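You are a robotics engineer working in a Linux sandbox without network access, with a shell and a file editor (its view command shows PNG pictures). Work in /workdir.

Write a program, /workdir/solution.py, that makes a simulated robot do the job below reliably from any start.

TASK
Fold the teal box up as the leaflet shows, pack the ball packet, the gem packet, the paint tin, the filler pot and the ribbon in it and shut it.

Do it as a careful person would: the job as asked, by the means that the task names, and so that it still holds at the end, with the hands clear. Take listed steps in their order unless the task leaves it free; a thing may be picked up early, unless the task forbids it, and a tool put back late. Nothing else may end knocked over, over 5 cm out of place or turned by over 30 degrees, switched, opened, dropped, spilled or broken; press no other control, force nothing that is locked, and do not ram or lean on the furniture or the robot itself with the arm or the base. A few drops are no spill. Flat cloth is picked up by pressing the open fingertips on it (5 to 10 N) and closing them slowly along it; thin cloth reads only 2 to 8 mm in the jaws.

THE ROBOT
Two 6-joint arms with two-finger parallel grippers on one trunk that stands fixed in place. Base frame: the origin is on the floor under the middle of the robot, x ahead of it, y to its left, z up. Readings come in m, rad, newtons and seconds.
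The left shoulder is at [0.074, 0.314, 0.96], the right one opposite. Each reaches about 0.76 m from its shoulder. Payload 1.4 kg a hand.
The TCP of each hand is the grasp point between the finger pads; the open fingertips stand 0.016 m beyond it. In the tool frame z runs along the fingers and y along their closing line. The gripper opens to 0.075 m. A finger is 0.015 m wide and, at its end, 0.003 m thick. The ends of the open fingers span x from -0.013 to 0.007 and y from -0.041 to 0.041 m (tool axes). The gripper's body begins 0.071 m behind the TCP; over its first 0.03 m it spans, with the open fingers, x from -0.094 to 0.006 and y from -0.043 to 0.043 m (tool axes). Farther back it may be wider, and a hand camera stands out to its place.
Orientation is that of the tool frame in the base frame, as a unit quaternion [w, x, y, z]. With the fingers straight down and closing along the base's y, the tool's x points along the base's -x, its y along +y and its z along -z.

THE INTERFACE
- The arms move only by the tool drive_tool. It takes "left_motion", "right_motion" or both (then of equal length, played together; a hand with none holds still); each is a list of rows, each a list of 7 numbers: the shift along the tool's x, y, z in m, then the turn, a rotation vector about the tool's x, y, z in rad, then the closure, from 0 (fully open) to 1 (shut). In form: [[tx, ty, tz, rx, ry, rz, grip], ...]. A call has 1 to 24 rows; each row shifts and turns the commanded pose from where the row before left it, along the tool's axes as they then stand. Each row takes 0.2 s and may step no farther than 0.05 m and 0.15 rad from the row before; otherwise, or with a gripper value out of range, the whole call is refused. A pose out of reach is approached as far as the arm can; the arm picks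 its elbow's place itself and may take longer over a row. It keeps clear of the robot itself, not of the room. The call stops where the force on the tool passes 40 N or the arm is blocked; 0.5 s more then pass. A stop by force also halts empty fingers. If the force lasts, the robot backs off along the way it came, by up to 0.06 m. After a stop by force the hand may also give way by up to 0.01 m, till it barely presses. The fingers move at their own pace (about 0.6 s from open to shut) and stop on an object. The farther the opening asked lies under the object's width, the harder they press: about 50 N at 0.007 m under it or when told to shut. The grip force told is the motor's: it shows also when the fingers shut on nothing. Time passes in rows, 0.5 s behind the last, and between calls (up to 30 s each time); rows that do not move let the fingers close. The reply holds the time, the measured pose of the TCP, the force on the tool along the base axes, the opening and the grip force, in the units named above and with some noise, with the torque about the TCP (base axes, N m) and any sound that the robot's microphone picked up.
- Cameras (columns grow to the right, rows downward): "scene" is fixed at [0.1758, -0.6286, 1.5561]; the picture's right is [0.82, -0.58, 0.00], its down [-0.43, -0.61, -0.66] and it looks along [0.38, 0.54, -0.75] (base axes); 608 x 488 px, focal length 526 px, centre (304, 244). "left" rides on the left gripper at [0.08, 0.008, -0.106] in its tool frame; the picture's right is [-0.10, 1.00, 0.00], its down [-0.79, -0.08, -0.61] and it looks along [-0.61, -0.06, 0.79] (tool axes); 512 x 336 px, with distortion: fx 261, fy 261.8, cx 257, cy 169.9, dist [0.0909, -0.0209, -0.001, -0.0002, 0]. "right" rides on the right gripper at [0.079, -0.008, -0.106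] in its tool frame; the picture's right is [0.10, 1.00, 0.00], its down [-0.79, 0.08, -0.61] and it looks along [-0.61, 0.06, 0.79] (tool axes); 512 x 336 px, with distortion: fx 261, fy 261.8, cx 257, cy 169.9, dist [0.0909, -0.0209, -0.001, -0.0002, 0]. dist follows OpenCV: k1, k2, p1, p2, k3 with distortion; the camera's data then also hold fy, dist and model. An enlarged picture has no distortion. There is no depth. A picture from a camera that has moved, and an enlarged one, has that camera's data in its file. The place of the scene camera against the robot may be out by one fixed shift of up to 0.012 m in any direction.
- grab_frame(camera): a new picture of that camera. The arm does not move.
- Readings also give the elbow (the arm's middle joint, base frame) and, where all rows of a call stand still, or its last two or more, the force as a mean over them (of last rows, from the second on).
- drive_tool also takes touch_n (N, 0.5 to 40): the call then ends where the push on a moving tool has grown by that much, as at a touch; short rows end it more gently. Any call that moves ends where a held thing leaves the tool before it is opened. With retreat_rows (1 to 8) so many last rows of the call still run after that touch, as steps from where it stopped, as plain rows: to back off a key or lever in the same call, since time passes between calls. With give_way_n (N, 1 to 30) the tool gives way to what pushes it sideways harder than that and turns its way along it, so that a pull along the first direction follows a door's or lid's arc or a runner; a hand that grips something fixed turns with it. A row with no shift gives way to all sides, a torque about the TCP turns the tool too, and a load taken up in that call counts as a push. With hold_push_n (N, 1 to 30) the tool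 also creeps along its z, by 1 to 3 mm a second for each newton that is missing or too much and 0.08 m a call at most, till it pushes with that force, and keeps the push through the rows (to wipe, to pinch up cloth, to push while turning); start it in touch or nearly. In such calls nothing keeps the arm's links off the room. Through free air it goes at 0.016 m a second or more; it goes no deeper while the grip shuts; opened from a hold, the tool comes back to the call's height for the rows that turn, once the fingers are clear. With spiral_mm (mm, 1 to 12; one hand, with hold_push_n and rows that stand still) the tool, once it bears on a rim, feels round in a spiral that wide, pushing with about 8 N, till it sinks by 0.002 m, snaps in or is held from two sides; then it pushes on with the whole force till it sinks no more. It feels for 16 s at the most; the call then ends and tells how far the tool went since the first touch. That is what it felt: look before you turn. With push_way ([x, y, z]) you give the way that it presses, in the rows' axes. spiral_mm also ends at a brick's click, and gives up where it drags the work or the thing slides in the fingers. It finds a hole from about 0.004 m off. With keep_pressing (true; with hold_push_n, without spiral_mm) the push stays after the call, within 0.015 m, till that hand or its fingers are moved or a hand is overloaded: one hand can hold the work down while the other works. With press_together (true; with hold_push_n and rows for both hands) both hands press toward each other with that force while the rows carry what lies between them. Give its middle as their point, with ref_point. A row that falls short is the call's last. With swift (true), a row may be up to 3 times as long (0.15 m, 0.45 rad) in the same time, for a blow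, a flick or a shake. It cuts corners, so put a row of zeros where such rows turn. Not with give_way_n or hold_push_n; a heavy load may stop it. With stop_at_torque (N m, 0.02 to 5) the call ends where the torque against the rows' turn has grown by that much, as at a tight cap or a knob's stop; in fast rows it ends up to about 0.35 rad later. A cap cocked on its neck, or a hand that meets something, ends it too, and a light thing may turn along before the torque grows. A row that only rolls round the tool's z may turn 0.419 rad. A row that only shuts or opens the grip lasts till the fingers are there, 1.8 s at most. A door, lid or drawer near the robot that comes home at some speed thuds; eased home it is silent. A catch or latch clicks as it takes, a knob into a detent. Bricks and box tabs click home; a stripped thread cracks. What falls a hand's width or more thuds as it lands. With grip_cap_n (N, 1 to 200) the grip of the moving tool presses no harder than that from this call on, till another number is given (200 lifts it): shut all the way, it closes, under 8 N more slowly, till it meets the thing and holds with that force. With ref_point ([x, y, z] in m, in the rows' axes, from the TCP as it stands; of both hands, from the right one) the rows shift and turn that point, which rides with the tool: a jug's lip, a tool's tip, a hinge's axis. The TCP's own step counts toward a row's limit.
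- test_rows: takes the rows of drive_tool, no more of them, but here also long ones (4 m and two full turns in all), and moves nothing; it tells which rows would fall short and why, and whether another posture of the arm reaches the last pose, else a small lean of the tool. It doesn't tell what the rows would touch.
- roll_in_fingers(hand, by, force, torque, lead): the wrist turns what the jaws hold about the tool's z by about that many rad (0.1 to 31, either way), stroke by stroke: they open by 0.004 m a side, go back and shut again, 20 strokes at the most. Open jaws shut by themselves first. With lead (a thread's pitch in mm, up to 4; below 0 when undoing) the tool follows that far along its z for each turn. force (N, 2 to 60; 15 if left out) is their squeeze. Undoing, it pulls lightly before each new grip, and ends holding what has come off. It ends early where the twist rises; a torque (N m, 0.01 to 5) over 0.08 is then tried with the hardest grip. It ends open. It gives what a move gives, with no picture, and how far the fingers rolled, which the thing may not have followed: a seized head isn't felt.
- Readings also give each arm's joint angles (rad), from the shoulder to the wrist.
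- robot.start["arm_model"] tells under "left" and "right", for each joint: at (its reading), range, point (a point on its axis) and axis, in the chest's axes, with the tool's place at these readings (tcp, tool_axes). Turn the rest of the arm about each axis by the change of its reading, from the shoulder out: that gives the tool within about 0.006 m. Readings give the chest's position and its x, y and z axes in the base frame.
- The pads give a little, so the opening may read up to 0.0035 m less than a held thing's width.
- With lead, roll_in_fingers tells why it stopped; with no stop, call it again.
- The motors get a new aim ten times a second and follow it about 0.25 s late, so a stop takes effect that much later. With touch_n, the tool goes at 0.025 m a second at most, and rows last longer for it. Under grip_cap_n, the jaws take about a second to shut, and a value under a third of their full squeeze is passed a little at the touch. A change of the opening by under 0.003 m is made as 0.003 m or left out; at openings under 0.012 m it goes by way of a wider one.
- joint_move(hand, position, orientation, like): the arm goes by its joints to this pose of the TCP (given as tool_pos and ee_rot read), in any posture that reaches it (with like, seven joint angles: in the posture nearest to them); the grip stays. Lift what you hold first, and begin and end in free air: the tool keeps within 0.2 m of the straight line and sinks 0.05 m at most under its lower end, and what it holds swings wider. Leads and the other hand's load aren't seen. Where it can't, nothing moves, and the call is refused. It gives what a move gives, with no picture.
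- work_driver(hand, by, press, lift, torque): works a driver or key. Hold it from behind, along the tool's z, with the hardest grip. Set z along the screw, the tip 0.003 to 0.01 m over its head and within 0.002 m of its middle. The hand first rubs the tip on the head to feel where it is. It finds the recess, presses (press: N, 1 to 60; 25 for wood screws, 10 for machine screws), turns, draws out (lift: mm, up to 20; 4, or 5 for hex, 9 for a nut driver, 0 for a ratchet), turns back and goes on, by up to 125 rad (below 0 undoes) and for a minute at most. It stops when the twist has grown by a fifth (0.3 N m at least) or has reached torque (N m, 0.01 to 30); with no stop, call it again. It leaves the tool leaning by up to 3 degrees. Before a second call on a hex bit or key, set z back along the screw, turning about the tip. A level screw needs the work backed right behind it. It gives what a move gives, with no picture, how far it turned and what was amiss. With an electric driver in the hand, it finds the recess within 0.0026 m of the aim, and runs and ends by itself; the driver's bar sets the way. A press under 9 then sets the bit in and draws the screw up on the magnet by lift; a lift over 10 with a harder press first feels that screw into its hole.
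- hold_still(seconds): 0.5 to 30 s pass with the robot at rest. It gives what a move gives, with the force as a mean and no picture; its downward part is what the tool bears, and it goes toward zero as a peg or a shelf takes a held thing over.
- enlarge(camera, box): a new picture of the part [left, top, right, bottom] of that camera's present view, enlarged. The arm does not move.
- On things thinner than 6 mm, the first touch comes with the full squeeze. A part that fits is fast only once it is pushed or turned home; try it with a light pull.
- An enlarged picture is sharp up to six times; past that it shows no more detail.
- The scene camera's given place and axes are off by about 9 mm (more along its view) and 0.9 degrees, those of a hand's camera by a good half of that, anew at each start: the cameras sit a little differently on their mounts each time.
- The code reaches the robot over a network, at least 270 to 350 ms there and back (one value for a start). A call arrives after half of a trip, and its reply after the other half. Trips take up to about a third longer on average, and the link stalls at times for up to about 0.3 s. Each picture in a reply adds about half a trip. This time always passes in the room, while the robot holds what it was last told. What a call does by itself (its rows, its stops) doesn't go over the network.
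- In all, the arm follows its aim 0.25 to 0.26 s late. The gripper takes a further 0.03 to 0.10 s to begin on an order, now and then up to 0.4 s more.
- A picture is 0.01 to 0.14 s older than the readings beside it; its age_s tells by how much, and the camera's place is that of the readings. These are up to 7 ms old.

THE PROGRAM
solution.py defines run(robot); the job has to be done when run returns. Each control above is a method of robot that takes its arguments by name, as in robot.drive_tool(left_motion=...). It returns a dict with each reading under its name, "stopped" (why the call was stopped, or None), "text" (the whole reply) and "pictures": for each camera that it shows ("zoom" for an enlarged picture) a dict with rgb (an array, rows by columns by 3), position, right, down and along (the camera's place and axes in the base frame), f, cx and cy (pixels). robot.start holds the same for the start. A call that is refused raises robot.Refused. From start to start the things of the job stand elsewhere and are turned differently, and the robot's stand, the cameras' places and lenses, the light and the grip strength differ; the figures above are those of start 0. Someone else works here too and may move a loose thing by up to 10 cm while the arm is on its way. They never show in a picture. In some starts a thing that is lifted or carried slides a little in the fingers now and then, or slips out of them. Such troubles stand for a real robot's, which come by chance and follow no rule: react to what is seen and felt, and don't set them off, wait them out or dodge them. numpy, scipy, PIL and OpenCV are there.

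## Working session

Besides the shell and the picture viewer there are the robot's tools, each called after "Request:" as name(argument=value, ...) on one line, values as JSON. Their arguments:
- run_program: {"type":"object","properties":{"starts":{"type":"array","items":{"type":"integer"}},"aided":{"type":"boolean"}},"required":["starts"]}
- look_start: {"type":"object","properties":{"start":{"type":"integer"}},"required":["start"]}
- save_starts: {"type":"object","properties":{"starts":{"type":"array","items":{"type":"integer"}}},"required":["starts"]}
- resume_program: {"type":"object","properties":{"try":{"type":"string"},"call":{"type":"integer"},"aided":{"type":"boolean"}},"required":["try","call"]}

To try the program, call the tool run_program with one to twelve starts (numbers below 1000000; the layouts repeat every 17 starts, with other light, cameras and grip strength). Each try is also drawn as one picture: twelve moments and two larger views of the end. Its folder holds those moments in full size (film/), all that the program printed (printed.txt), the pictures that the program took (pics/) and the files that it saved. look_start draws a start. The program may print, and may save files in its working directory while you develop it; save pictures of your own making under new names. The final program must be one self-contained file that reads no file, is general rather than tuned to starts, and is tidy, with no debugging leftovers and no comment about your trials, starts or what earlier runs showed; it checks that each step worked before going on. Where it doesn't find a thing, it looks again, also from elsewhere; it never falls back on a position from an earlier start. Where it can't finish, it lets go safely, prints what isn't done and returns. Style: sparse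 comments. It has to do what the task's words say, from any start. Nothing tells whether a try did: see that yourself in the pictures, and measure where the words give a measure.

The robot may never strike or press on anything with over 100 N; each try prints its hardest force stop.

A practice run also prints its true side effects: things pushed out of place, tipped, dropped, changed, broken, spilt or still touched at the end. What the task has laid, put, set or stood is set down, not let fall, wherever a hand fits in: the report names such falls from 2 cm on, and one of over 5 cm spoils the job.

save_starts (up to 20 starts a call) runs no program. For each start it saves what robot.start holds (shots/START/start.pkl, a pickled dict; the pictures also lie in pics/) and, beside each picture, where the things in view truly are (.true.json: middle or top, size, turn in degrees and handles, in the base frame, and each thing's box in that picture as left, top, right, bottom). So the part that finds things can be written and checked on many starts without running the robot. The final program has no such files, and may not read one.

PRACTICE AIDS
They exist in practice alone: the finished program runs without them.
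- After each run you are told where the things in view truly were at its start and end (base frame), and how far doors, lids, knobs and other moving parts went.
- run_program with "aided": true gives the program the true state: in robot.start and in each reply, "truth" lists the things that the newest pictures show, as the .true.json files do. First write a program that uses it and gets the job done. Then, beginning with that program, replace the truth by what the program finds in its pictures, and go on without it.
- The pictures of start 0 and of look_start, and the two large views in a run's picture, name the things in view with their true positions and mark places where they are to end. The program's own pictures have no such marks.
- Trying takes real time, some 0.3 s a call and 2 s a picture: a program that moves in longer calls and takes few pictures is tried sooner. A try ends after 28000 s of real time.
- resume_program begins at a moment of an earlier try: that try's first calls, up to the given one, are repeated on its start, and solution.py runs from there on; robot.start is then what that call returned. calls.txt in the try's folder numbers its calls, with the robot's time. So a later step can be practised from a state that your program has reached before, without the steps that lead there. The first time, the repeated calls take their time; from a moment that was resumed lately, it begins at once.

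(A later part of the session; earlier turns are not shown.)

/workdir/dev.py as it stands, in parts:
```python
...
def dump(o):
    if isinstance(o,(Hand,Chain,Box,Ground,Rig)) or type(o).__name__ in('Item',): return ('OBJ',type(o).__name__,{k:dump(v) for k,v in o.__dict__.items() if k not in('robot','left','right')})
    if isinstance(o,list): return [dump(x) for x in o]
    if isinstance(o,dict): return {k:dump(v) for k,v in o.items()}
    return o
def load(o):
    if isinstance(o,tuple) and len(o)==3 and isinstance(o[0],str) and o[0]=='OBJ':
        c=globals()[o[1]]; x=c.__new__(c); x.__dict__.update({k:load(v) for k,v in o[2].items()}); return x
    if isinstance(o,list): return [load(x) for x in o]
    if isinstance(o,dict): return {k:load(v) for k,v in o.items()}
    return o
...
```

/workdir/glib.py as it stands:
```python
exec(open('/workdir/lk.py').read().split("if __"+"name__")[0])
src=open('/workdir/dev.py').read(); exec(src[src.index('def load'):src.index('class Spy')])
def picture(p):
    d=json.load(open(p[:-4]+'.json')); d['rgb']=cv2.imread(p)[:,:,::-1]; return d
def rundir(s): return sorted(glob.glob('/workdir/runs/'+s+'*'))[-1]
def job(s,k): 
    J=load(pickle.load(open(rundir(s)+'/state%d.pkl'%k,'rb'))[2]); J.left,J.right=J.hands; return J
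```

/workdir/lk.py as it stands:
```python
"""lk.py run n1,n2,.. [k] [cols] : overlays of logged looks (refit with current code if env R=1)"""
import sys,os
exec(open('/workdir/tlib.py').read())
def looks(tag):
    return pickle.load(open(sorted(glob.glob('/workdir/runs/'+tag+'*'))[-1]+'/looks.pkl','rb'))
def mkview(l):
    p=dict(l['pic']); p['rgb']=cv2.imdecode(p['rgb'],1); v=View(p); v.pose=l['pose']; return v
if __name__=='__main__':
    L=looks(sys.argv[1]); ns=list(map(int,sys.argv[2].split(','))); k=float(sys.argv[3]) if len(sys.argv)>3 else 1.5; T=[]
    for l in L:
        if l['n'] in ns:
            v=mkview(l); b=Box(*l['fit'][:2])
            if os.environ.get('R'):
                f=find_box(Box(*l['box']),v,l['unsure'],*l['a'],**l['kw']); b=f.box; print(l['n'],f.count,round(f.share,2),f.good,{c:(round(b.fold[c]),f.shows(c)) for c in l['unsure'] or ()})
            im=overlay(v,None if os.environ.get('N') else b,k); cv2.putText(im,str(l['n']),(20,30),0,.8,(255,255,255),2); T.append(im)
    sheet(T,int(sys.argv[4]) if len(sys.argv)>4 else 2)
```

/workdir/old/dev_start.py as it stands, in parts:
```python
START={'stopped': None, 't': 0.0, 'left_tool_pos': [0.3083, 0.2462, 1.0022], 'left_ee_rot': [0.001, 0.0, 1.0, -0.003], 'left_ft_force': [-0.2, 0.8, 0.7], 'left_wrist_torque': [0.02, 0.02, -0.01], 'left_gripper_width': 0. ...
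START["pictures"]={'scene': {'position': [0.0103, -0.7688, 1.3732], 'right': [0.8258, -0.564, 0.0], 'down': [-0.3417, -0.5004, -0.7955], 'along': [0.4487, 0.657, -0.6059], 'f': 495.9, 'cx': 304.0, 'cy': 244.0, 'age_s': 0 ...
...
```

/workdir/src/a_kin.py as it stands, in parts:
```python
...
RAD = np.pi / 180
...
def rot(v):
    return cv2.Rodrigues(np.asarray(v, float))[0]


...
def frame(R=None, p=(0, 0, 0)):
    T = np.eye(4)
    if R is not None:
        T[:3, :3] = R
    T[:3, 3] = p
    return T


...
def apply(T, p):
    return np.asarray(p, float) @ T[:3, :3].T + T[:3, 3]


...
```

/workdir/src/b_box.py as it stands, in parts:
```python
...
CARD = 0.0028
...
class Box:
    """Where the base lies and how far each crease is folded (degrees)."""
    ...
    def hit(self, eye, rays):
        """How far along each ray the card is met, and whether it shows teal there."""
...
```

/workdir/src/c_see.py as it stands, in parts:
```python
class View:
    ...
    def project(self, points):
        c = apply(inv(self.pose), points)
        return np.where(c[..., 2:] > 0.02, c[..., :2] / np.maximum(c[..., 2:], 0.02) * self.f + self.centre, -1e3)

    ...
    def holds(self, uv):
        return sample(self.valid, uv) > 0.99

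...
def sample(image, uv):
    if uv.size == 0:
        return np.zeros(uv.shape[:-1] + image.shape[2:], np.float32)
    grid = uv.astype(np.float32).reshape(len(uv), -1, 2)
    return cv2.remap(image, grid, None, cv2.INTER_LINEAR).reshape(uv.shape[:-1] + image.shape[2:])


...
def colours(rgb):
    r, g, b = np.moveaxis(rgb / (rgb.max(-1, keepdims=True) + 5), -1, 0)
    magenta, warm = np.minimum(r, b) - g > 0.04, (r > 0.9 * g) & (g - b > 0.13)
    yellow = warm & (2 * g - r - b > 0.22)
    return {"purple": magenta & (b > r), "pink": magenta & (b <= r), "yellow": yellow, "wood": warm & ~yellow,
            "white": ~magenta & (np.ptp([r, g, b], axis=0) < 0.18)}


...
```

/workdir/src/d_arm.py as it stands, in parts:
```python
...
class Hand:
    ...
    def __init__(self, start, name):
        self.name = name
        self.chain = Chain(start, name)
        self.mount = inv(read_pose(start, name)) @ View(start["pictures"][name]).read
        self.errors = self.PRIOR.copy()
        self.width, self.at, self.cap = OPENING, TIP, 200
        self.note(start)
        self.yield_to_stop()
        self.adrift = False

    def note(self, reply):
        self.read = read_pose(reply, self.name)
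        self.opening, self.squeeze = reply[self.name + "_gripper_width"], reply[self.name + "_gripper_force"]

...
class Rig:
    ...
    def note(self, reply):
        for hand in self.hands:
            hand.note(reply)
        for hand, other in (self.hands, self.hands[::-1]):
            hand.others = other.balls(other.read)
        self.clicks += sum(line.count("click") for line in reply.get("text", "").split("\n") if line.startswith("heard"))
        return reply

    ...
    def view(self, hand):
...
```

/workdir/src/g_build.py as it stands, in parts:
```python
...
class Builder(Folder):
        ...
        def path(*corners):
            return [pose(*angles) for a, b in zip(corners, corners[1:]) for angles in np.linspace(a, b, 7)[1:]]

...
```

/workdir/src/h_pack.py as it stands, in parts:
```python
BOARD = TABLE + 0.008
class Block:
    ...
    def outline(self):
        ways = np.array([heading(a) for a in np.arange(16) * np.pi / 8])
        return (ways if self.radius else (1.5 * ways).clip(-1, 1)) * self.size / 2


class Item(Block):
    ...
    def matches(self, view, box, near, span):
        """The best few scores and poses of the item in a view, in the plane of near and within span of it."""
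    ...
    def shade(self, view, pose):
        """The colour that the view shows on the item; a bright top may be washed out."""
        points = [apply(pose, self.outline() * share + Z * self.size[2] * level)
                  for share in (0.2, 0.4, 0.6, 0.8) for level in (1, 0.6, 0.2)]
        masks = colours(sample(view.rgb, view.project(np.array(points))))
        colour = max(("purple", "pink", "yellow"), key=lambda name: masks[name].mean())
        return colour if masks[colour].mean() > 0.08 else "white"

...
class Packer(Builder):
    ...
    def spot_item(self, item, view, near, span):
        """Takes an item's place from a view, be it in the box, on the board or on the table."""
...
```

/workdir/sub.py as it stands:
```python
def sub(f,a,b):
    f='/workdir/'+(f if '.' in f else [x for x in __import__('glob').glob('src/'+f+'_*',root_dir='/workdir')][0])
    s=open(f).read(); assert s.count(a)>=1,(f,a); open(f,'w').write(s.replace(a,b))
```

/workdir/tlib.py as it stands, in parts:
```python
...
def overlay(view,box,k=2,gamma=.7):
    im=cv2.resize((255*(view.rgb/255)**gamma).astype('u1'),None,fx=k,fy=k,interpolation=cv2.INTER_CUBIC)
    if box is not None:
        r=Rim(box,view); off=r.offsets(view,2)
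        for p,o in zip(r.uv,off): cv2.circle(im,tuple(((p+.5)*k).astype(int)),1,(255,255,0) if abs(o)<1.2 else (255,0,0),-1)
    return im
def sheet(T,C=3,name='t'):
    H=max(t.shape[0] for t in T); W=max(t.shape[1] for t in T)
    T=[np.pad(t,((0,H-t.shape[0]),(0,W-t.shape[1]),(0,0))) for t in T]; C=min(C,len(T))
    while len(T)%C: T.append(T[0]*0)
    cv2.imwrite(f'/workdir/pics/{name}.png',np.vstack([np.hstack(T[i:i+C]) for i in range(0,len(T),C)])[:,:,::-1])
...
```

```bash
cd /workdir && cat > /tmp/mv.py <<'E'
import pickle,numpy as np,glob,sys
names=['ball packet','gem packet','paint tin','filler pot','ribbon','teal box']
for run in sorted(sum((glob.glob('/workdir/runs/'+p+'*') for p in sys.argv[1].split(',')),[])):
    try: calls=pickle.load(open(run+'/calls.pkl','rb'))
    except Exception: continue
    last={}; pos={}; prev={}
    for n,name,kw,r in calls:
        prev=dict(pos)
        for h in ('left','right'):
            if h+'_tool_pos' in r: pos[h]=np.array(r[h+'_tool_pos']); pos[h+'w']=r[h+'_gripper_width']; pos[h+'f']=r[h+'_gripper_force']
        for t in r.get('truth',[]):
            if t['name'] in names:
                c=np.array(t['centre']); o=last.get(t['name'])
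                if o is not None and np.linalg.norm(c-o[0])>.025 and prev and abs(c[2]-o[0][2])<.004 and max(pos['leftf'],pos['rightf'],prev['leftf'],prev['rightf'])<4 and c[2]<.77:
                    h='right' if t['name']=='teal box' else 'left'
                    print(run[14:],'#%d(%d)'%(n,o[1]),name,t['name'],'by',np.round((c-o[0])[:2]*1e3),'dist before %.0f after %.0f'%tuple(1e3*np.linalg.norm(p[h]-o[0]) for p in (prev,pos)))
                last[t['name']]=c,n
E
python3 /tmp/mv.py 074,075,077,079
```

```text
074_start18 #358(357) drive_tool teal box by [-27.  -8.] dist before 109 after 146
074_start20 #345(344) drive_tool teal box by [-32.  -7.] dist before 112 after 150
074_start20 #690(689) drive_tool ribbon by [14. 54.] dist before 91 after 42
074_start20 #818(817) drive_tool teal box by [13. 50.] dist before 125 after 311
074_start20 #818(817) drive_tool ball packet by [12. 54.] dist before 139 after 139
074_start20 #818(817) drive_tool gem packet by [14. 48.] dist before 146 after 146
074_start20 #818(817) drive_tool paint tin by [11. 48.] dist before 112 after 112
074_start20 #818(817) drive_tool filler pot by [17. 50.] dist before 184 after 184
074_start20 #818(817) drive_tool ribbon by [15. 52.] dist before 166 after 166
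074_start22 #684(683) drive_tool ribbon by [ 19. -65.] dist before 91 after 37
074_start23 #752(751) drive_tool teal box by [ -1. -73.] dist before 150 after 479
074_start23 #752(751) drive_tool ball packet by [  1. -73.] dist before 546 after 546
074_start23 #752(751) drive_tool gem packet by [ -3. -60.] dist before 566 after 566
074_start23 #752(751) drive_tool paint tin by [  4. -60.] dist before 527 after 527
074_start23 #752(751) drive_tool filler pot by [-10. -67.] dist before 615 after 615
074_start23 #752(751) drive_tool ribbon by [ -6. -74.] dist before 592 after 592
074_start23 #756(755) drive_tool teal box by [-48.  91.] dist before 177 after 232
074_start23 #756(755) drive_tool ball packet by [-45.  89.] dist before 611 after 611
074_start23 #756(755) drive_tool gem packet by [-47.  94.] dist before 622 after 622
074_start23 #756(755) drive_tool paint tin by [-44.  94.] dist before 583 after 583
074_start23 #756(755) drive_tool filler pot by [-51.  93.] dist before 677 after 677
074_start23 #756(755) drive_tool ribbon by [-50.  89.] dist before 657 after 657
074_start26 #704(703) drive_tool filler pot by [45. 25.] dist before 101 after 54
074_start28 #738(737) drive_tool teal box by [-11.  29.] dist before 436 after 436
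074_start28 #738(737) drive_tool ball packet by [-15.  34.] dist before 109 after 131
074_start28 #738(737) drive_tool paint tin by [-17.  25.] dist before 109 after 103
074_start28 #738(737) drive_tool filler pot by [-2. 25.] dist before 123 after 180
074_start28 #738(737) drive_tool ribbon by [-6. 32.] dist before 114 after 167
075_start20 #344(343) drive_tool teal box by [-35.  -5.] dist before 113 after 152
075_start23 #588(587) drive_tool paint tin by [-20.  23.] dist before 343 after 91
075_start24 #713(712) drive_tool teal box by [-40.  37.] dist before 521 after 521
075_start24 #713(712) drive_tool ball packet by [-54.  48.] dist before 77 after 167
075_start24 #713(712) drive_tool gem packet by [-35.  21.] dist before 113 after 168
075_start24 #713(712) drive_tool paint tin by [-53.  21.] dist before 91 after 136
075_start24 #713(712) drive_tool filler pot by [-15.  32.] dist before 140 after 213
075_start24 #713(712) drive_tool ribbon by [-31.  51.] dist before 110 after 204
075_start34 #584(583) drive_tool ball packet by [  5. -29.] dist before 98 after 49
075_start34 #729(723) grab_frame filler pot by [  78. -170.] dist before 1220 after 1220
075_start43 #571(570) drive_tool ribbon by [-27. -24.] dist before 107 after 80
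077_start27 #268(267) drive_tool teal box by [-49. -31.] dist before 117 after 103
077_start32 #262(261) drive_tool teal box by [-65. -48.] dist before 125 after 97
077_start41 #659(658) drive_tool gem packet by [-55. -18.] dist before 97 after 47
077_start41 #782(781) drive_tool teal box by [-37.  38.] dist before 525 after 526
077_start41 #782(781) drive_tool ball packet by [-49.  47.] dist before 85 after 164
077_start41 #782(781) drive_tool gem packet by [-32.  23.] dist before 115 after 166
077_start41 #782(781) drive_tool paint tin by [-50.  22.] dist before 91 after 131
077_start41 #782(781) drive_tool filler pot by [-14.  33.] dist before 145 after 211
077_start41 #782(781) drive_tool ribbon by [-29.  48.] dist before 117 after 198
079_start17 #605(604) drive_tool gem packet by [-42.  34.] dist before 100 after 52
079_start27 #774(773) drive_tool teal box by [-36.  40.] dist before 529 after 529
079_start27 #774(773) drive_tool ball packet by [-49.  53.] dist before 85 after 163
079_start27 #774(773) drive_tool gem packet by [-32.  25.] dist before 111 after 161
079_start27 #774(773) drive_tool paint tin by [-49.  24.] dist before 91 after 129
079_start27 #774(773) drive_tool filler pot by [-13.  35.] dist before 139 after 204
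079_start27 #774(773) drive_tool ribbon by [-30.  50.] dist before 109 after 189
079_start45 #649(648) drive_tool paint tin by [  0. -31.] dist before 95 after 42
079_start52 #335(334) drive_tool teal box by [-30. -11.] dist before 109 after 148
079_start53 #725(724) drive_tool ball packet by [ 12. -28.] dist before 103 after 48
079_start54 #378(377) drive_tool teal box by [-26.  -5.] dist before 112 after 148
```

```bash
cd /workdir && python3 - <<'E'
import pickle,glob,cv2,numpy as np,os
calls=pickle.load(open('runs/079_start54/calls.pkl','rb'))
g=[n for n,name,kw,r in calls if name=='grab_frame']
P=sorted(glob.glob('runs/079_start54/pics/*.png')); P=[p for p in P if not os.path.basename(p).startswith('000')]
print(len(g),len(P))
m=dict(zip(g,P))
ims=[cv2.resize(cv2.imread(m[n]),None,fx=1.4,fy=1.4) for n in (732,755,767,769)]
cv2.imwrite('pics/t.png',np.vstack([np.hstack(ims[:2]),np.hstack(ims[2:])]))
print([m[n] for n in (732,755,767,769)])
E
```

```text
181 181
['runs/079_start54/pics/795_left.png', 'runs/079_start54/pics/818_left.png', 'runs/079_start54/pics/831_left.png', 'runs/079_start54/pics/833_left.png']
```

View /workdir/pics/t.png

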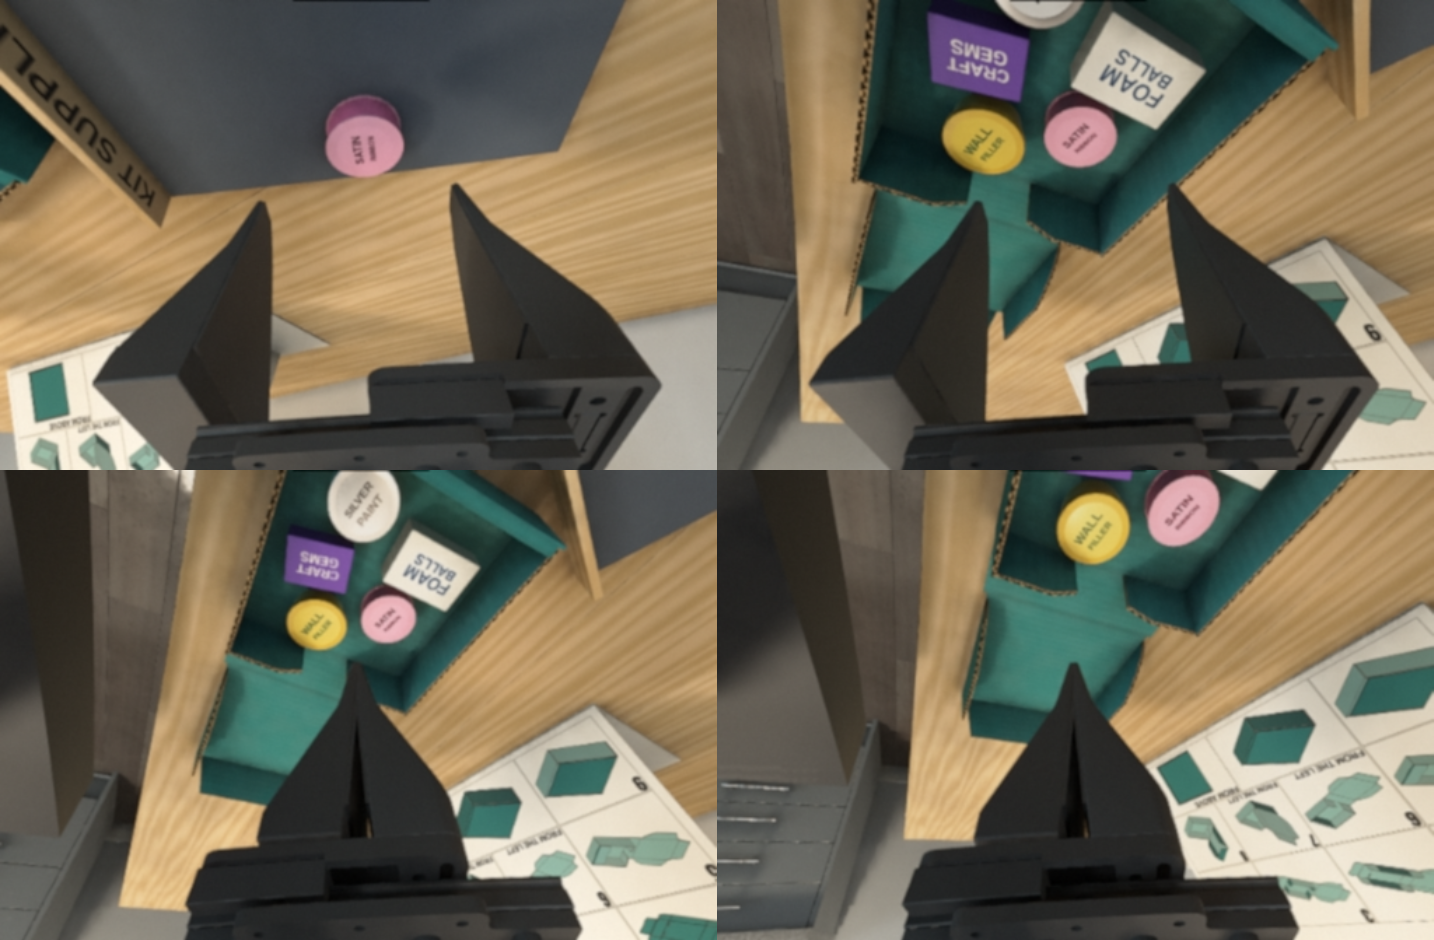

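```bash
cd /workdir && cat tlib.py | head -20; grep -n "def colours" -A16 src/c_see.py; cat > /tmp/it.py <<'E'
exec(open('/workdir/glib.py').read())
def replay(tag):
    run=rundir(tag); calls=pickle.load(open(run+'/calls.pkl','rb')); J=job(tag,9); L=looks(tag)
    g=[n for n,name,kw,r in calls if name=='grab_frame']
    P=sorted([p for p in glob.glob(run+'/pics/*.png') if not os.path.basename(p).startswith('000')],key=lambda p:int(os.path.basename(p).split('_')[0])); m=dict(zip(g,P))
    def at(n):
        class R:
            def grab_frame(s,camera): return {'pictures':{camera:picture(m[n])}}
        J.robot=R(); r=[c[3] for c in calls if c[0]<n and 'left_tool_pos' in c[3]][-1]; J.left.note(r)
        l=[l for l in L if l['n']<=n and l['fit'][4] and l['cam']!='scene'][-1]; J.box=Box(*l['fit'][:2])
        truth={t['name']:t for c in calls if c[0]<=n for t in c[3].get('truth',[])}
        return J.view(J.left),truth
    return J,at,m
if __name__=='__main__':
    J,at,m=replay(sys.argv[1]); item=[i for i in J.items if i.name.startswith(sys.argv[2])][0]
    for n in map(int,sys.argv[3].split(',')):
        v,T=at(n); c=np.array(T[item.name]['centre'])
        for span in (.04,.15):
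            for sc,pose in item.matches(v,J.box,frame(None,[*c[:2],BOARD]),span):
                pts=[apply(pose, item.outline() * share + Z * item.size[2] * level) for share in (0.2, 0.4, 0.6, 0.8) for level in (1, 0.6, 0.2)]
                rgb=sample(v.rgb, v.project(np.array(pts))); M=colours(rgb)
                if sc>.4: print(n,span,round(sc,2),((pose[:2,3]-c[:2])*1e3).round(),item.shade(v,pose),{k:round(x.mean(),2) for k,x in M.items()},np.median(rgb.reshape(-1,3),0))
E
python3 /tmp/it.py 079_start54 rib 732,755,767
```

```text
import pickle,sys,glob,time,json
for f in sorted(glob.glob('/workdir/src/*.py')): exec(open(f).read())
np.set_printoptions(suppress=True,linewidth=200,precision=1)
def overlay(view,box,k=2,gamma=.7):
    im=cv2.resize((255*(view.rgb/255)**gamma).astype('u1'),None,fx=k,fy=k,interpolation=cv2.INTER_CUBIC)
    if box is not None:
        r=Rim(box,view); off=r.offsets(view,2)
        for p,o in zip(r.uv,off): cv2.circle(im,tuple(((p+.5)*k).astype(int)),1,(255,255,0) if abs(o)<1.2 else (255,0,0),-1)
    return im
def sheet(T,C=3,name='t'):
    H=max(t.shape[0] for t in T); W=max(t.shape[1] for t in T)
    T=[np.pad(t,((0,H-t.shape[0]),(0,W-t.shape[1]),(0,0))) for t in T]; C=min(C,len(T))
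    while len(T)%C: T.append(T[0]*0)
    cv2.imwrite(f'/workdir/pics/{name}.png',np.vstack([np.hstack(T[i:i+C]) for i in range(0,len(T),C)])[:,:,::-1])
def shot_truth(s):
    T={}
    for f in glob.glob(f'/workdir/shots/{s}/pics/*.true.json'):
        d=json.load(open(f))
        for t in (d if isinstance(d,list) else d['things']): T[t['name']]=t
    return T
85:def colours(rgb):
86-    r, g, b = np.moveaxis(rgb / (rgb.max(-1, keepdims=True) + 5), -1, 0)
87-    magenta, warm = np.minimum(r, b) - g > 0.04, (r > 0.9 * g) & (g - b > 0.13)
88-    yellow = warm & (2 * g - r - b > 0.22)
89-    return {"purple": magenta & (b > r), "pink": magenta & (b <= r), "yellow": yellow, "wood": warm & ~yellow,
90-            "white": ~magenta & (np.ptp([r, g, b], axis=0) < 0.18)}
91-
92-
93-class Rim:
94-    """The points of the card's edges where a view should pass from teal to something else."""
95-
96-    def __init__(self, box, view, panels=NAMES, width=1.0):
97-        chosen = np.isin(RIM_PANEL, [NAMES.index(n) for n in panels])
98-        panel = RIM_PANEL[chosen]
99-        F = np.array(list(box.frames.values()))[panel]
100-        at = np.einsum("nij,nj->ni", F[:, :3, :3], RIM_AT[chosen]) + F[:, :3, 3]
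101-        uv = view.project(at)
732 0.04 0.97 [10.  3.] pink {'purple': np.float64(0.0), 'pink': np.float64(1.0), 'yellow': np.float64(0.0), 'wood': np.float64(0.0), 'white': np.float64(0.0)} [195.9 141.1 157. ]
732 0.15 0.84 [10.  3.] pink {'purple': np.float64(0.0), 'pink': np.float64(1.0), 'yellow': np.float64(0.0), 'wood': np.float64(0.0), 'white': np.float64(0.0)} [195.9 141.1 157. ]
755 0.04 0.5 [10. 40.] white {'purple': np.float64(0.0), 'pink': np.float64(0.01), 'yellow': np.float64(0.0), 'wood': np.float64(0.0), 'white': np.float64(0.97)} [191.6 186.9 174.4]
755 0.04 0.49 [5. 0.] pink {'purple': np.float64(0.0), 'pink': np.float64(0.78), 'yellow': np.float64(0.0), 'wood': np.float64(0.0), 'white': np.float64(0.01)} [207.4 148.1 157.1]
755 0.15 0.61 [8. 0.] pink {'purple': np.float64(0.0), 'pink': np.float64(0.79), 'yellow': np.float64(0.0), 'wood': np.float64(0.0), 'white': np.float64(0.0)} [208.4 149.9 158.4]
755 0.15 0.6 [25. 48.] white {'purple': np.float64(0.0), 'pink': np.float64(0.0), 'yellow': np.float64(0.0), 'wood': np.float64(0.0), 'white': np.float64(1.0)} [195.5 188.6 173. ]
767 0.04 0.62 [ 8. 40.] white {'purple': np.float64(0.0), 'pink': np.float64(0.01), 'yellow': np.float64(0.0), 'wood': np.float64(0.0), 'white': np.float64(0.97)} [214.1 211.5 202.7]
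767 0.15 0.88 [-47.  65.] white {'purple': np.float64(0.0), 'pink': np.float64(0.0), 'yellow': np.float64(0.0), 'wood': np.float64(0.0), 'white': np.float64(1.0)} [203.5 193.1 177.4]
767 0.15 0.64 [ 5. 48.] white {'purple': np.float64(0.0), 'pink': np.float64(0.0), 'yellow': np.float64(0.0), 'wood': np.float64(0.0), 'white': np.float64(1.0)} [217.5 213.2 200. ]
```

```bash
cd /workdir && cat > /tmp/it2.py <<'E'
exec(open('/tmp/it.py').read().split("if __"+"name__")[0])
J,at,m=replay(sys.argv[1]); item=[i for i in J.items if i.name.startswith(sys.argv[2])][0]
_m=cv2.matchTemplate; IM=[]
def mt(a,b,c): IM.append(a); return _m(a,b,c)
cv2.matchTemplate=mt; T=[]
for n in map(int,sys.argv[3].split(',')):
    v,Tr=at(n); c=np.array(Tr[item.name]['centre']); IM.clear(); print({k:round(x) for k,x in J.box.fold.items()},J.box.spot)
    print([round(s,2) for s,_ in item.matches(v,J.box,frame(None,[*c[:2],BOARD]),.04)])
    T+=[overlay(v,J.box,1),cv2.resize(np.dstack([(IM[0]+1)*127,(IM[0]+1)*127,IM[1]*255]).astype('u1'),(336,336),interpolation=0)]
sheet(T,2)
E
python3 /tmp/it2.py 079_start54 rib 755,767
```

```text
{'front': 90, 'top': 80, 'inner': 99, 'back': 1, 'lid': 0, 'flap': 70, 'near': 91, 'near front ear': 90, 'near back ear': 88, 'near wing': 93, 'near tab': 0, 'far': 92, 'far front ear': 90, 'far back ear': 89, 'far wing': 91, 'far tab': 0} (np.float64(0.3393475928543052), np.float64(-0.1240414113956184), np.float64(-0.005667991581543635))
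[np.float32(0.5), np.float32(0.49), np.float32(0.0)]
{'front': 90, 'top': 80, 'inner': 99, 'back': 1, 'lid': 0, 'flap': 70, 'near': 91, 'near front ear': 90, 'near back ear': 88, 'near wing': 93, 'near tab': 0, 'far': 92, 'far front ear': 90, 'far back ear': 89, 'far wing': 91, 'far tab': 0} (np.float64(0.3393475928543052), np.float64(-0.1240414113956184), np.float64(-0.005667991581543635))
[np.float32(0.62), np.float32(0.06), np.float32(0.0)]
```

View /workdir/pics/t.png

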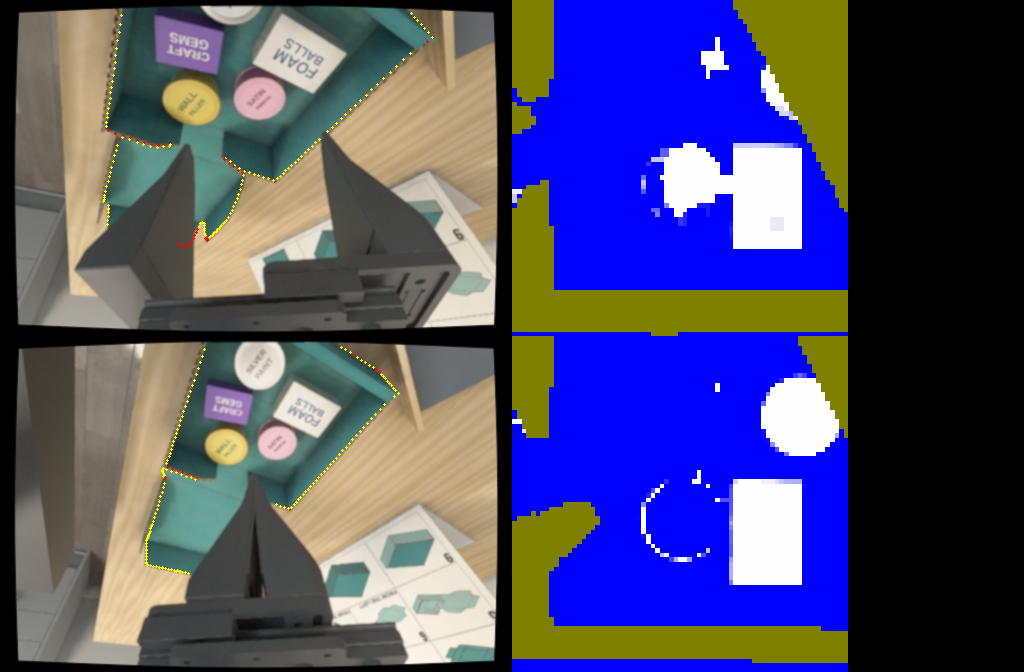

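```bash
cd /workdir && cat > /tmp/col.py <<'E'
exec(open('/workdir/glib.py').read())
names=['ball packet','gem packet','paint tin','filler pot','ribbon']
D=[]
for run in sorted(sum((glob.glob('/workdir/runs/'+p+'*') for p in '071,072,073,074,075,077,079'.split(',')),[])):
    try: calls=pickle.load(open(run+'/calls.pkl','rb'))
    except Exception: continue
    g=[c for c in calls if c[1]=='grab_frame']
    P=sorted([p for p in glob.glob(run+'/pics/*.png') if not os.path.basename(p).startswith('000')],key=lambda p:int(os.path.basename(p).split('_')[0]))
    if len(g)!=len(P): continue
    for c,p in zip(g,P):
        if 'left' not in p: continue
        T=[t for t in c[3].get('truth',[]) if t['name'] in names]
        if not T: continue
        im=cv2.imread(p)[:,:,::-1].astype(float)
        for t in T:
            b=t.get('box'); 
            if b is None: print(t); raise SystemExit
            if isinstance(b,dict): b=b.get('left')
            l,tp,r,bt=map(int,b)
            if l<3 or tp<3 or r>508 or bt>230 or r-l<25: continue
            px=im[tp+(bt-tp)//4:bt-(bt-tp)//4,l+(r-l)//4:r-(r-l)//4].reshape(-1,3); v=px.max(1)
            D.append((run[14:],t['name'],np.median(px[v>=np.percentile(v,50)],0)))
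pickle.dump(D,open('/tmp/col.pkl','wb'))
np.set_printoptions(precision=2)
for n in names:
    A=np.array([c for _,k,c in D if k==n]); A=A[A.max(1)>90]; r,g,b=(A/(A.max(1,keepdims=True)+5)).T
    print(n,len(A))
    for lab,x in (('r-g',r-g),('b-g',b-g),('b-r',b-r),('2g-r-b',2*g-r-b),('max',A.max(1))): print('   ',lab,np.percentile(x,[0,1,5,50,95,99,100]))
E
python3 /tmp/col.py
```

```text
{'name': 'ball packet', 'centre': [0.508, 0.204, 0.758], 'size': [0.058, 0.04, 0.021], 'yaw': -39.0, 'tilt': 0, 'foot_top_z': [0.748, 0.769]}
```

```bash
cd /workdir && cat > /tmp/col.py <<'E'
exec(open('/tmp/it.py').read().split("if __"+"name__")[0])
D=[]; CASES=[]
for run in sorted(sum((glob.glob('/workdir/runs/'+p+'*') for p in '073,074,075,077,079'.split(',')),[])):
    tag=run[14:]
    if not os.path.exists(run+'/state9.pkl') or not os.path.exists(run+'/calls.pkl'): continue
    try: J,at,m=replay(tag)
    except Exception as e: print(tag,e); continue
    n0=pickle.load(open(run+'/state9.pkl','rb'))[0]; n1=pickle.load(open(run+'/state10.pkl','rb'))[0] if os.path.exists(run+'/state10.pkl') else n0+190
    calls={c[0]:c for c in pickle.load(open(run+'/calls.pkl','rb'))}
    for n in [n for n in m if n0<n<=n1 and 'left' in m[n]]:
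        try: v,T=at(n)
        except Exception as e: continue
        off=np.r_[J.box.pose[:2,3]-T['teal box']['centre'][:2],0]; now={t['name'] for t in calls[n][3].get('truth',[])}
        CASES.append((tag,n,off,{i.name:T[i.name] for i in J.items if i.name in now}))
        for item in J.items:
            t=T.get(item.name)
            if item.name not in now or t['tilt'] or t['centre'][2]>.762: continue
            pts=np.array(t['centre'])+off+Z*item.size[2]/2+[(x,y,0) for x in np.linspace(-.009,.009,7) for y in np.linspace(-.009,.009,7)]
            uv=v.project(pts)
            if not v.holds(uv).all() or (J.box.hit(v.eye,pts-v.eye)[0]<.97).any(): continue
            px=sample(v.rgb,uv); val=px.max(1); keep=val>=np.percentile(val,50) if item.colour!='purple' else (val<=np.percentile(val,50))
            D.append((tag,n,item.name,np.median(px[keep],0)))
pickle.dump((D,CASES),open('/tmp/col.pkl','wb'))
np.set_printoptions(precision=2)
for n in [i.name for i in J.items]:
    A=np.array([c for _,_,k,c in D if k==n]); A=A[A.max(1)>70]; r,g,b=(A/(A.max(1,keepdims=True)+5)).T
    print(n,len(A))
    for lab,x in (('r-g',r-g),('b-g',b-g),('b-r',b-r),('2g-r-b',2*g-r-b),('max',A.max(1))): print('   ',lab,np.percentile(x,[0,1,5,50,95,99,100]))
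E
time python3 /tmp/col.py
```

```text
ball packet 696
    r-g [-0.06 -0.05 -0.03 -0.    0.05  0.07  0.09]
    b-g [-0.09 -0.08 -0.06 -0.01  0.02  0.03  0.06]
    b-r [-0.17 -0.13 -0.1  -0.01  0.04  0.08  0.09]
    2g-r-b [-0.05 -0.03 -0.02  0.01  0.04  0.06  0.07]
    max [141.31 155.68 170.67 212.79 249.17 253.1  254.32]
gem packet 657
    r-g [-0.13  0.02  0.1   0.16  0.22  0.26  0.28]
    b-g [-0.19 -0.15  0.26  0.43  0.52  0.54  0.55]
    b-r [-0.32 -0.24  0.1   0.28  0.35  0.37  0.4 ]
    2g-r-b [-0.77 -0.75 -0.72 -0.59 -0.43  0.09  0.13]
    max [ 73.4   87.9  103.08 144.98 190.83 209.59 228.85]
paint tin 449
    r-g [-0.07 -0.07 -0.05 -0.    0.05  0.08  0.08]
    b-g [-0.07 -0.06 -0.04  0.01  0.06  0.07  0.08]
    b-r [-0.15 -0.14 -0.09  0.01  0.1   0.12  0.13]
    2g-r-b [-0.06 -0.05 -0.04 -0.    0.02  0.03  0.06]
    max [108.04 116.97 132.22 192.23 252.53 254.35 254.64]
filler pot 647
    r-g [-0.02 -0.    0.01  0.11  0.15  0.18  0.32]
    b-g [-0.56 -0.53 -0.5  -0.46 -0.18 -0.    0.14]
    b-r [-0.66 -0.65 -0.62 -0.56 -0.22 -0.    0.  ]
    2g-r-b [-0.46 -0.    0.14  0.34  0.43  0.51  0.56]
    max [124.63 162.94 175.   216.89 254.   254.9  254.99]
ribbon 591
    r-g [-0.49  0.1   0.18  0.26  0.3   0.33  0.33]
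    b-g [-0.22 -0.    0.04  0.09  0.13  0.14  0.15]
    b-r [-0.37 -0.29 -0.24 -0.16 -0.09 -0.01  0.58]
    2g-r-b [-0.42 -0.41 -0.39 -0.35 -0.25 -0.09  0.46]
    max [ 92.14 163.76 180.81 223.01 254.48 254.69 254.98]
real	1m25.178s
user	0m54.791s
sys	0m3.452s
```

```bash
cd /workdir && python3 - <<'E'
from sub import sub
sub('c','''    magenta, warm = np.minimum(r, b) - g > 0.04, (r > 0.9 * g) & (g - b > 0.13)
''','''    magenta, warm = (r - g > 0.04) & (b - g + 0.4 * (r - g) > 0.06), (r > 0.9 * g) & (g - b > 0.13)
''')
E
cat > /tmp/reg.py <<'E'
exec(open('/tmp/it.py').read().split("if __"+"name__")[0])
from multiprocessing import Pool
cv2.setNumThreads(1)
D,CASES=pickle.load(open('/tmp/col.pkl','rb')); step=int(sys.argv[1]); span=float(sys.argv[2])
vis={(t,n,k) for t,n,k,_ in D}
def one(tag):
    J,at,m=replay(tag); out=[]; k=0
    for t,n,off,T in CASES:
        if t!=tag: continue
        v=None
        for item in J.items:
            if (t,n,item.name) not in vis: continue
            k+=1
            if k%step: continue
            if v is None: v,_=at(n)
            c=np.array(T[item.name]['centre'])+off
            pts=apply(frame(rot(Z*T[item.name]['yaw']*RAD),c+Z*item.size[2]/2),item.outline()); uv=v.project(pts)
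            if not (v.holds(uv)&(J.box.hit(v.eye,pts-v.eye)[0]>.97)).mean()>.9: continue
            item.pose=None; ok=J.spot_item(item,v,c,span)
            out.append((t,n,item.name,ok,item.score if ok else 0,np.linalg.norm(item.pose[:2,3]-c[:2]) if ok else 0,np.linalg.norm(v.eye-c),c[2]<.755))
    return out
with Pool(2) as p: R=sum(p.map(one,sorted({c[0] for c in CASES}),1),[])
pickle.dump(R,open('/tmp/reg.pkl','wb'))
for name in sorted({r[2] for r in R}):
    A=[r for r in R if r[2]==name]
    print(name,len(A),'miss',sum(not r[3] for r in A),'scores',np.percentile([r[4] for r in A if r[3]],[1,5,50]).round(2).tolist(),'far off',[(r[0][1:3]+'_'+r[0][9:],r[1],round(r[5]*1e3)) for r in A if r[5]>.02])
    print('   ',' '.join('%s_%s#%d%s(%d)'%(r[0][1:3],r[0][9:],r[1],'b'*int(r[7]),r[6]*1e3) for r in A if not r[3]))
E
export OMP_NUM_THREADS=1 OPENBLAS_NUM_THREADS=1; time python3 /tmp/reg.py 2 0.04
```

```text
ball packet 194 miss 1 scores [0.79, 0.87, 0.99] far off []
    77_41#703b(215)
filler pot 303 miss 10 scores [0.75, 0.88, 0.99] far off []
    74_19#697b(286) 74_29#689b(296) 77_50#897b(276) 77_50#898b(276) 79_17#620(454) 79_17#651(453) 79_46#762b(222) 79_46#777b(279) 79_48#913b(266) 79_53#864b(284)
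gem packet 256 miss 11 scores [0.79, 0.8, 0.9] far off []
    74_18#699b(232) 74_19#634b(226) 74_33#682b(226) 75_17#667b(225) 75_23#602b(224) 77_40#660b(228) 77_50#830b(227) 79_46#789b(398) 79_48#849b(206) 79_53#798b(225) 79_54#692b(233)
paint tin 209 miss 2 scores [0.74, 0.81, 0.96] far off []
    75_24#698b(237) 75_24#700b(243)
ribbon 267 miss 4 scores [0.75, 0.79, 0.94] far off []
    75_34#711(359) 75_34#722(457) 75_34#756(387) 79_54#777b(511)
real	3m51.736s
user	6m16.033s
sys	0m1.683s
```

```bash
cd /workdir && cat > /tmp/it3.py <<'E'
exec(open('/tmp/it.py').read().split("if __"+"name__")[0])
_m=cv2.matchTemplate; IM=[]
def mt(a,b,c): IM.append(a); return _m(a,b,c)
cv2.matchTemplate=mt; T=[]
for a in sys.argv[1:]:
    tag,n,name=a.split(':'); n=int(n); J,at,m=replay('0'+tag.replace('_','_start')); item=[i for i in J.items if i.name.startswith(name)][0]
    v,Tr=at(n); c=np.array(Tr[item.name]['centre'])+np.r_[J.box.pose[:2,3]-Tr['teal box']['centre'][:2],0]; IM.clear()
    M=item.matches(v,J.box,frame(None,[*c[:2],BOARD]),.04); im=IM[:2]
    print(a,[(round(float(s),2),item.shade(v,p),((p[:2,3]-c[:2])*1e3).round().tolist(),round(float(item.matches(v,J.box,frame(None,[*p[:2,3],J.box.pose[2,3]+CARD/2]),.014)[0][0]),2)) for s,p in M if s>.3])
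    T+=[overlay(v,None,1)[:250,80:430],cv2.resize(np.dstack([(im[0]+1)*127,(im[0]+1)*127,im[1]*255]).astype('u1'),(250,250),interpolation=0)]
sheet(T,4)
E
python3 /tmp/it3.py 74_18:699:gem 79_54:692:gem 79_48:849:gem 77_50:897:fil 79_46:762:fil 75_24:698:paint 77_41:703:ball 79_53:864:fil
```

```text
74_18:699:gem [(0.59, 'white', [15.0, -15.0], 0.56)]
79_54:692:gem [(0.49, 'white', [23.0, -40.0], 0.49)]
79_48:849:gem [(0.5, 'white', [10.0, -20.0], 0.49)]
77_50:897:fil [(0.56, 'yellow', [3.0, 5.0], 0.65)]
79_46:762:fil [(0.41, 'yellow', [0.0, 10.0], 0.49)]
75_24:698:paint [(0.69, 'white', [0.0, 3.0], 0.7)]
77_41:703:ball []
79_53:864:fil [(0.63, 'yellow', [3.0, 5.0], 0.65)]
```

View /workdir/pics/t.png

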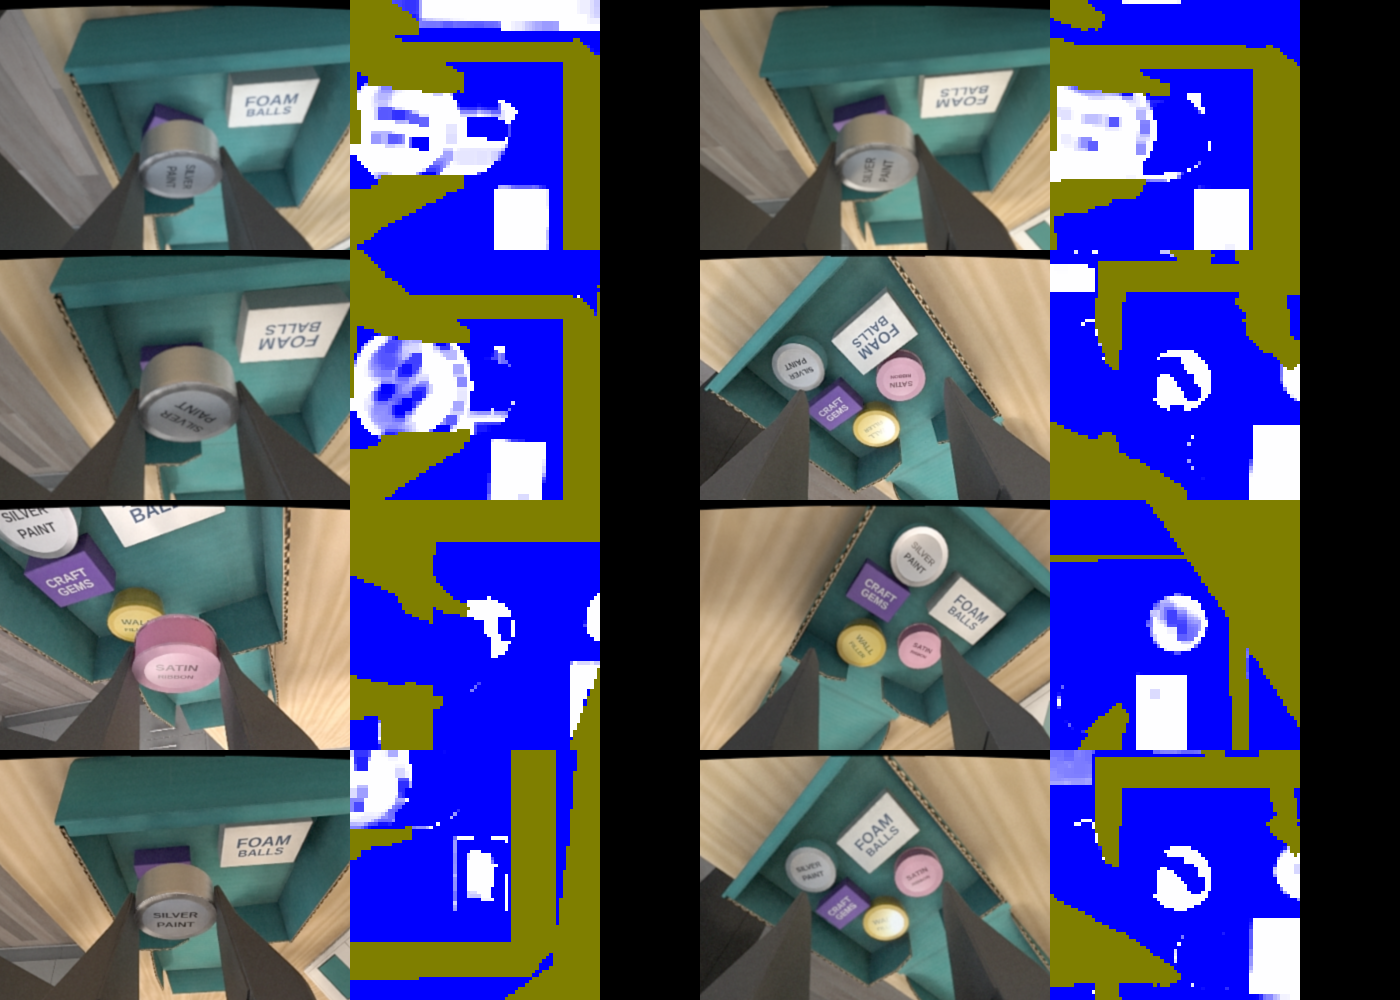

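```bash
cd /workdir && grep -n "def hit" -A22 src/b_box.py; cat > /tmp/wood.py <<'E'
exec(open('/tmp/it.py').read().split("if __"+"name__")[0])
D,CASES=pickle.load(open('/tmp/col.pkl','rb'))
np.set_printoptions(precision=2)
out=[]
for tag in sorted({c[0] for c in CASES}):
    J,at,m=replay(tag); A=[]
    for t,n,off,T in [c for c in CASES if c[0]==tag][::3]:
        v,_=at(n); pts=apply(J.box.pose,np.array([(x,y,0) for x in (.11,.13,.15) for y in np.linspace(-.08,.08,9)])); uv=v.project(pts)
        ok=v.holds(uv)&(J.box.hit(v.eye,pts-v.eye)[0]>.97)
        if ok.sum()>8: A.append(np.median(sample(v.rgb,uv[ok]),0))
    A=np.array(A); A=A[(A.max(1)>120)&(A[:,0]>A[:,2]+10)]; w=(A[:,0]-A[:,2])/(A.max(1)+5)
    B=np.array([c for t,_,k,c in D if t==tag and k=='ball packet']); b=(B[:,0]-B[:,2])/(B.max(1)+5)
    out.append('%s w %.2f %.2f b %.2f'%(tag[1:3]+tag[9:],w.min(),np.median(w),b.max()))
print(' | '.join(out))
E
python3 /tmp/wood.py
```

```text
108:    def hit(self, eye, rays):
109-        """How far along each ray the card is met, and whether it shows teal there."""
110-        depth, teal = np.full(len(rays), np.inf), np.zeros(len(rays), bool)
111-        for name, planes in zip(NAMES, SLABS):
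112-            back = inv(self.frames[name])
113-            slope = rays @ (planes[:, :3] @ back[:3, :3]).T + 1e-12
114-            t = (planes[:, 3] - planes[:, :3] @ apply(back, eye)) / slope
115-            entries = np.where(slope < 0, t, -np.inf)
116-            enter = entries.max(1)
117-            met = (enter < np.where(slope > 0, t, np.inf).min(1)) & (enter > 0) & (enter < depth)
118-            depth[met], teal[met] = enter[met], planes[entries[met].argmax(1), 4] > 0
119-        return depth, teal
7418 w 0.31 0.35 b 0.00 | 7419 w 0.43 0.44 b 0.13 | 7420 w 0.36 0.37 b 0.03 | 7422 w 0.42 0.44 b 0.10 | 7423 w 0.36 0.37 b 0.02 | 7425 w 0.39 0.40 b 0.03 | 7426 w 0.39 0.41 b 0.10 | 7428 w 0.44 0.44 b 0.09 | 7429 w 0.35 0.37 b -0.01 | 7431 w 0.41 0.41 b 0.05 | 7433 w 0.35 0.36 b 0.01 | 7517 w 0.43 0.43 b 0.07 | 7520 w 0.36 0.38 b 0.03 | 7521 w 0.25 0.39 b 0.02 | 7522 w 0.40 0.41 b 0.10 | 7523 w 0.35 0.36 b 0.03 | 7524 w 0.45 0.45 b 0.13 | 7527 w 0.36 0.37 b -0.01 | 7530 w 0.34 0.35 b -0.02 | 7534 w 0.38 0.40 b 0.04 | 7543 w 0.38 0.39 b 0.05 | 7548 w 0.42 0.42 b 0.10 | 7740 w 0.33 0.35 b 0.01 | 7741 w 0.49 0.50 b 0.17 | 7750 w 0.38 0.41 b 0.04 | 7917 w 0.19 0.40 b 0.09 | 7927 w 0.37 0.38 b -0.02 | 7932 w 0.39 0.42 b 0.04 | 7934 w 0.37 0.39 b 0.02 | 7945 w 0.41 0.42 b 0.07 | 7946 w 0.39 0.41 b 0.09 | 7948 w 0.44 0.45 b 0.09 | 7952 w 0.37 0.39 b 0.03 | 7953 w 0.40 0.42 b 0.09 | 7954 w 0.43 0.45 b 0.12 | 7955 w 0.39 0.40 b 0.05 | 7956 w 0.40 0.42 b 0.06
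```

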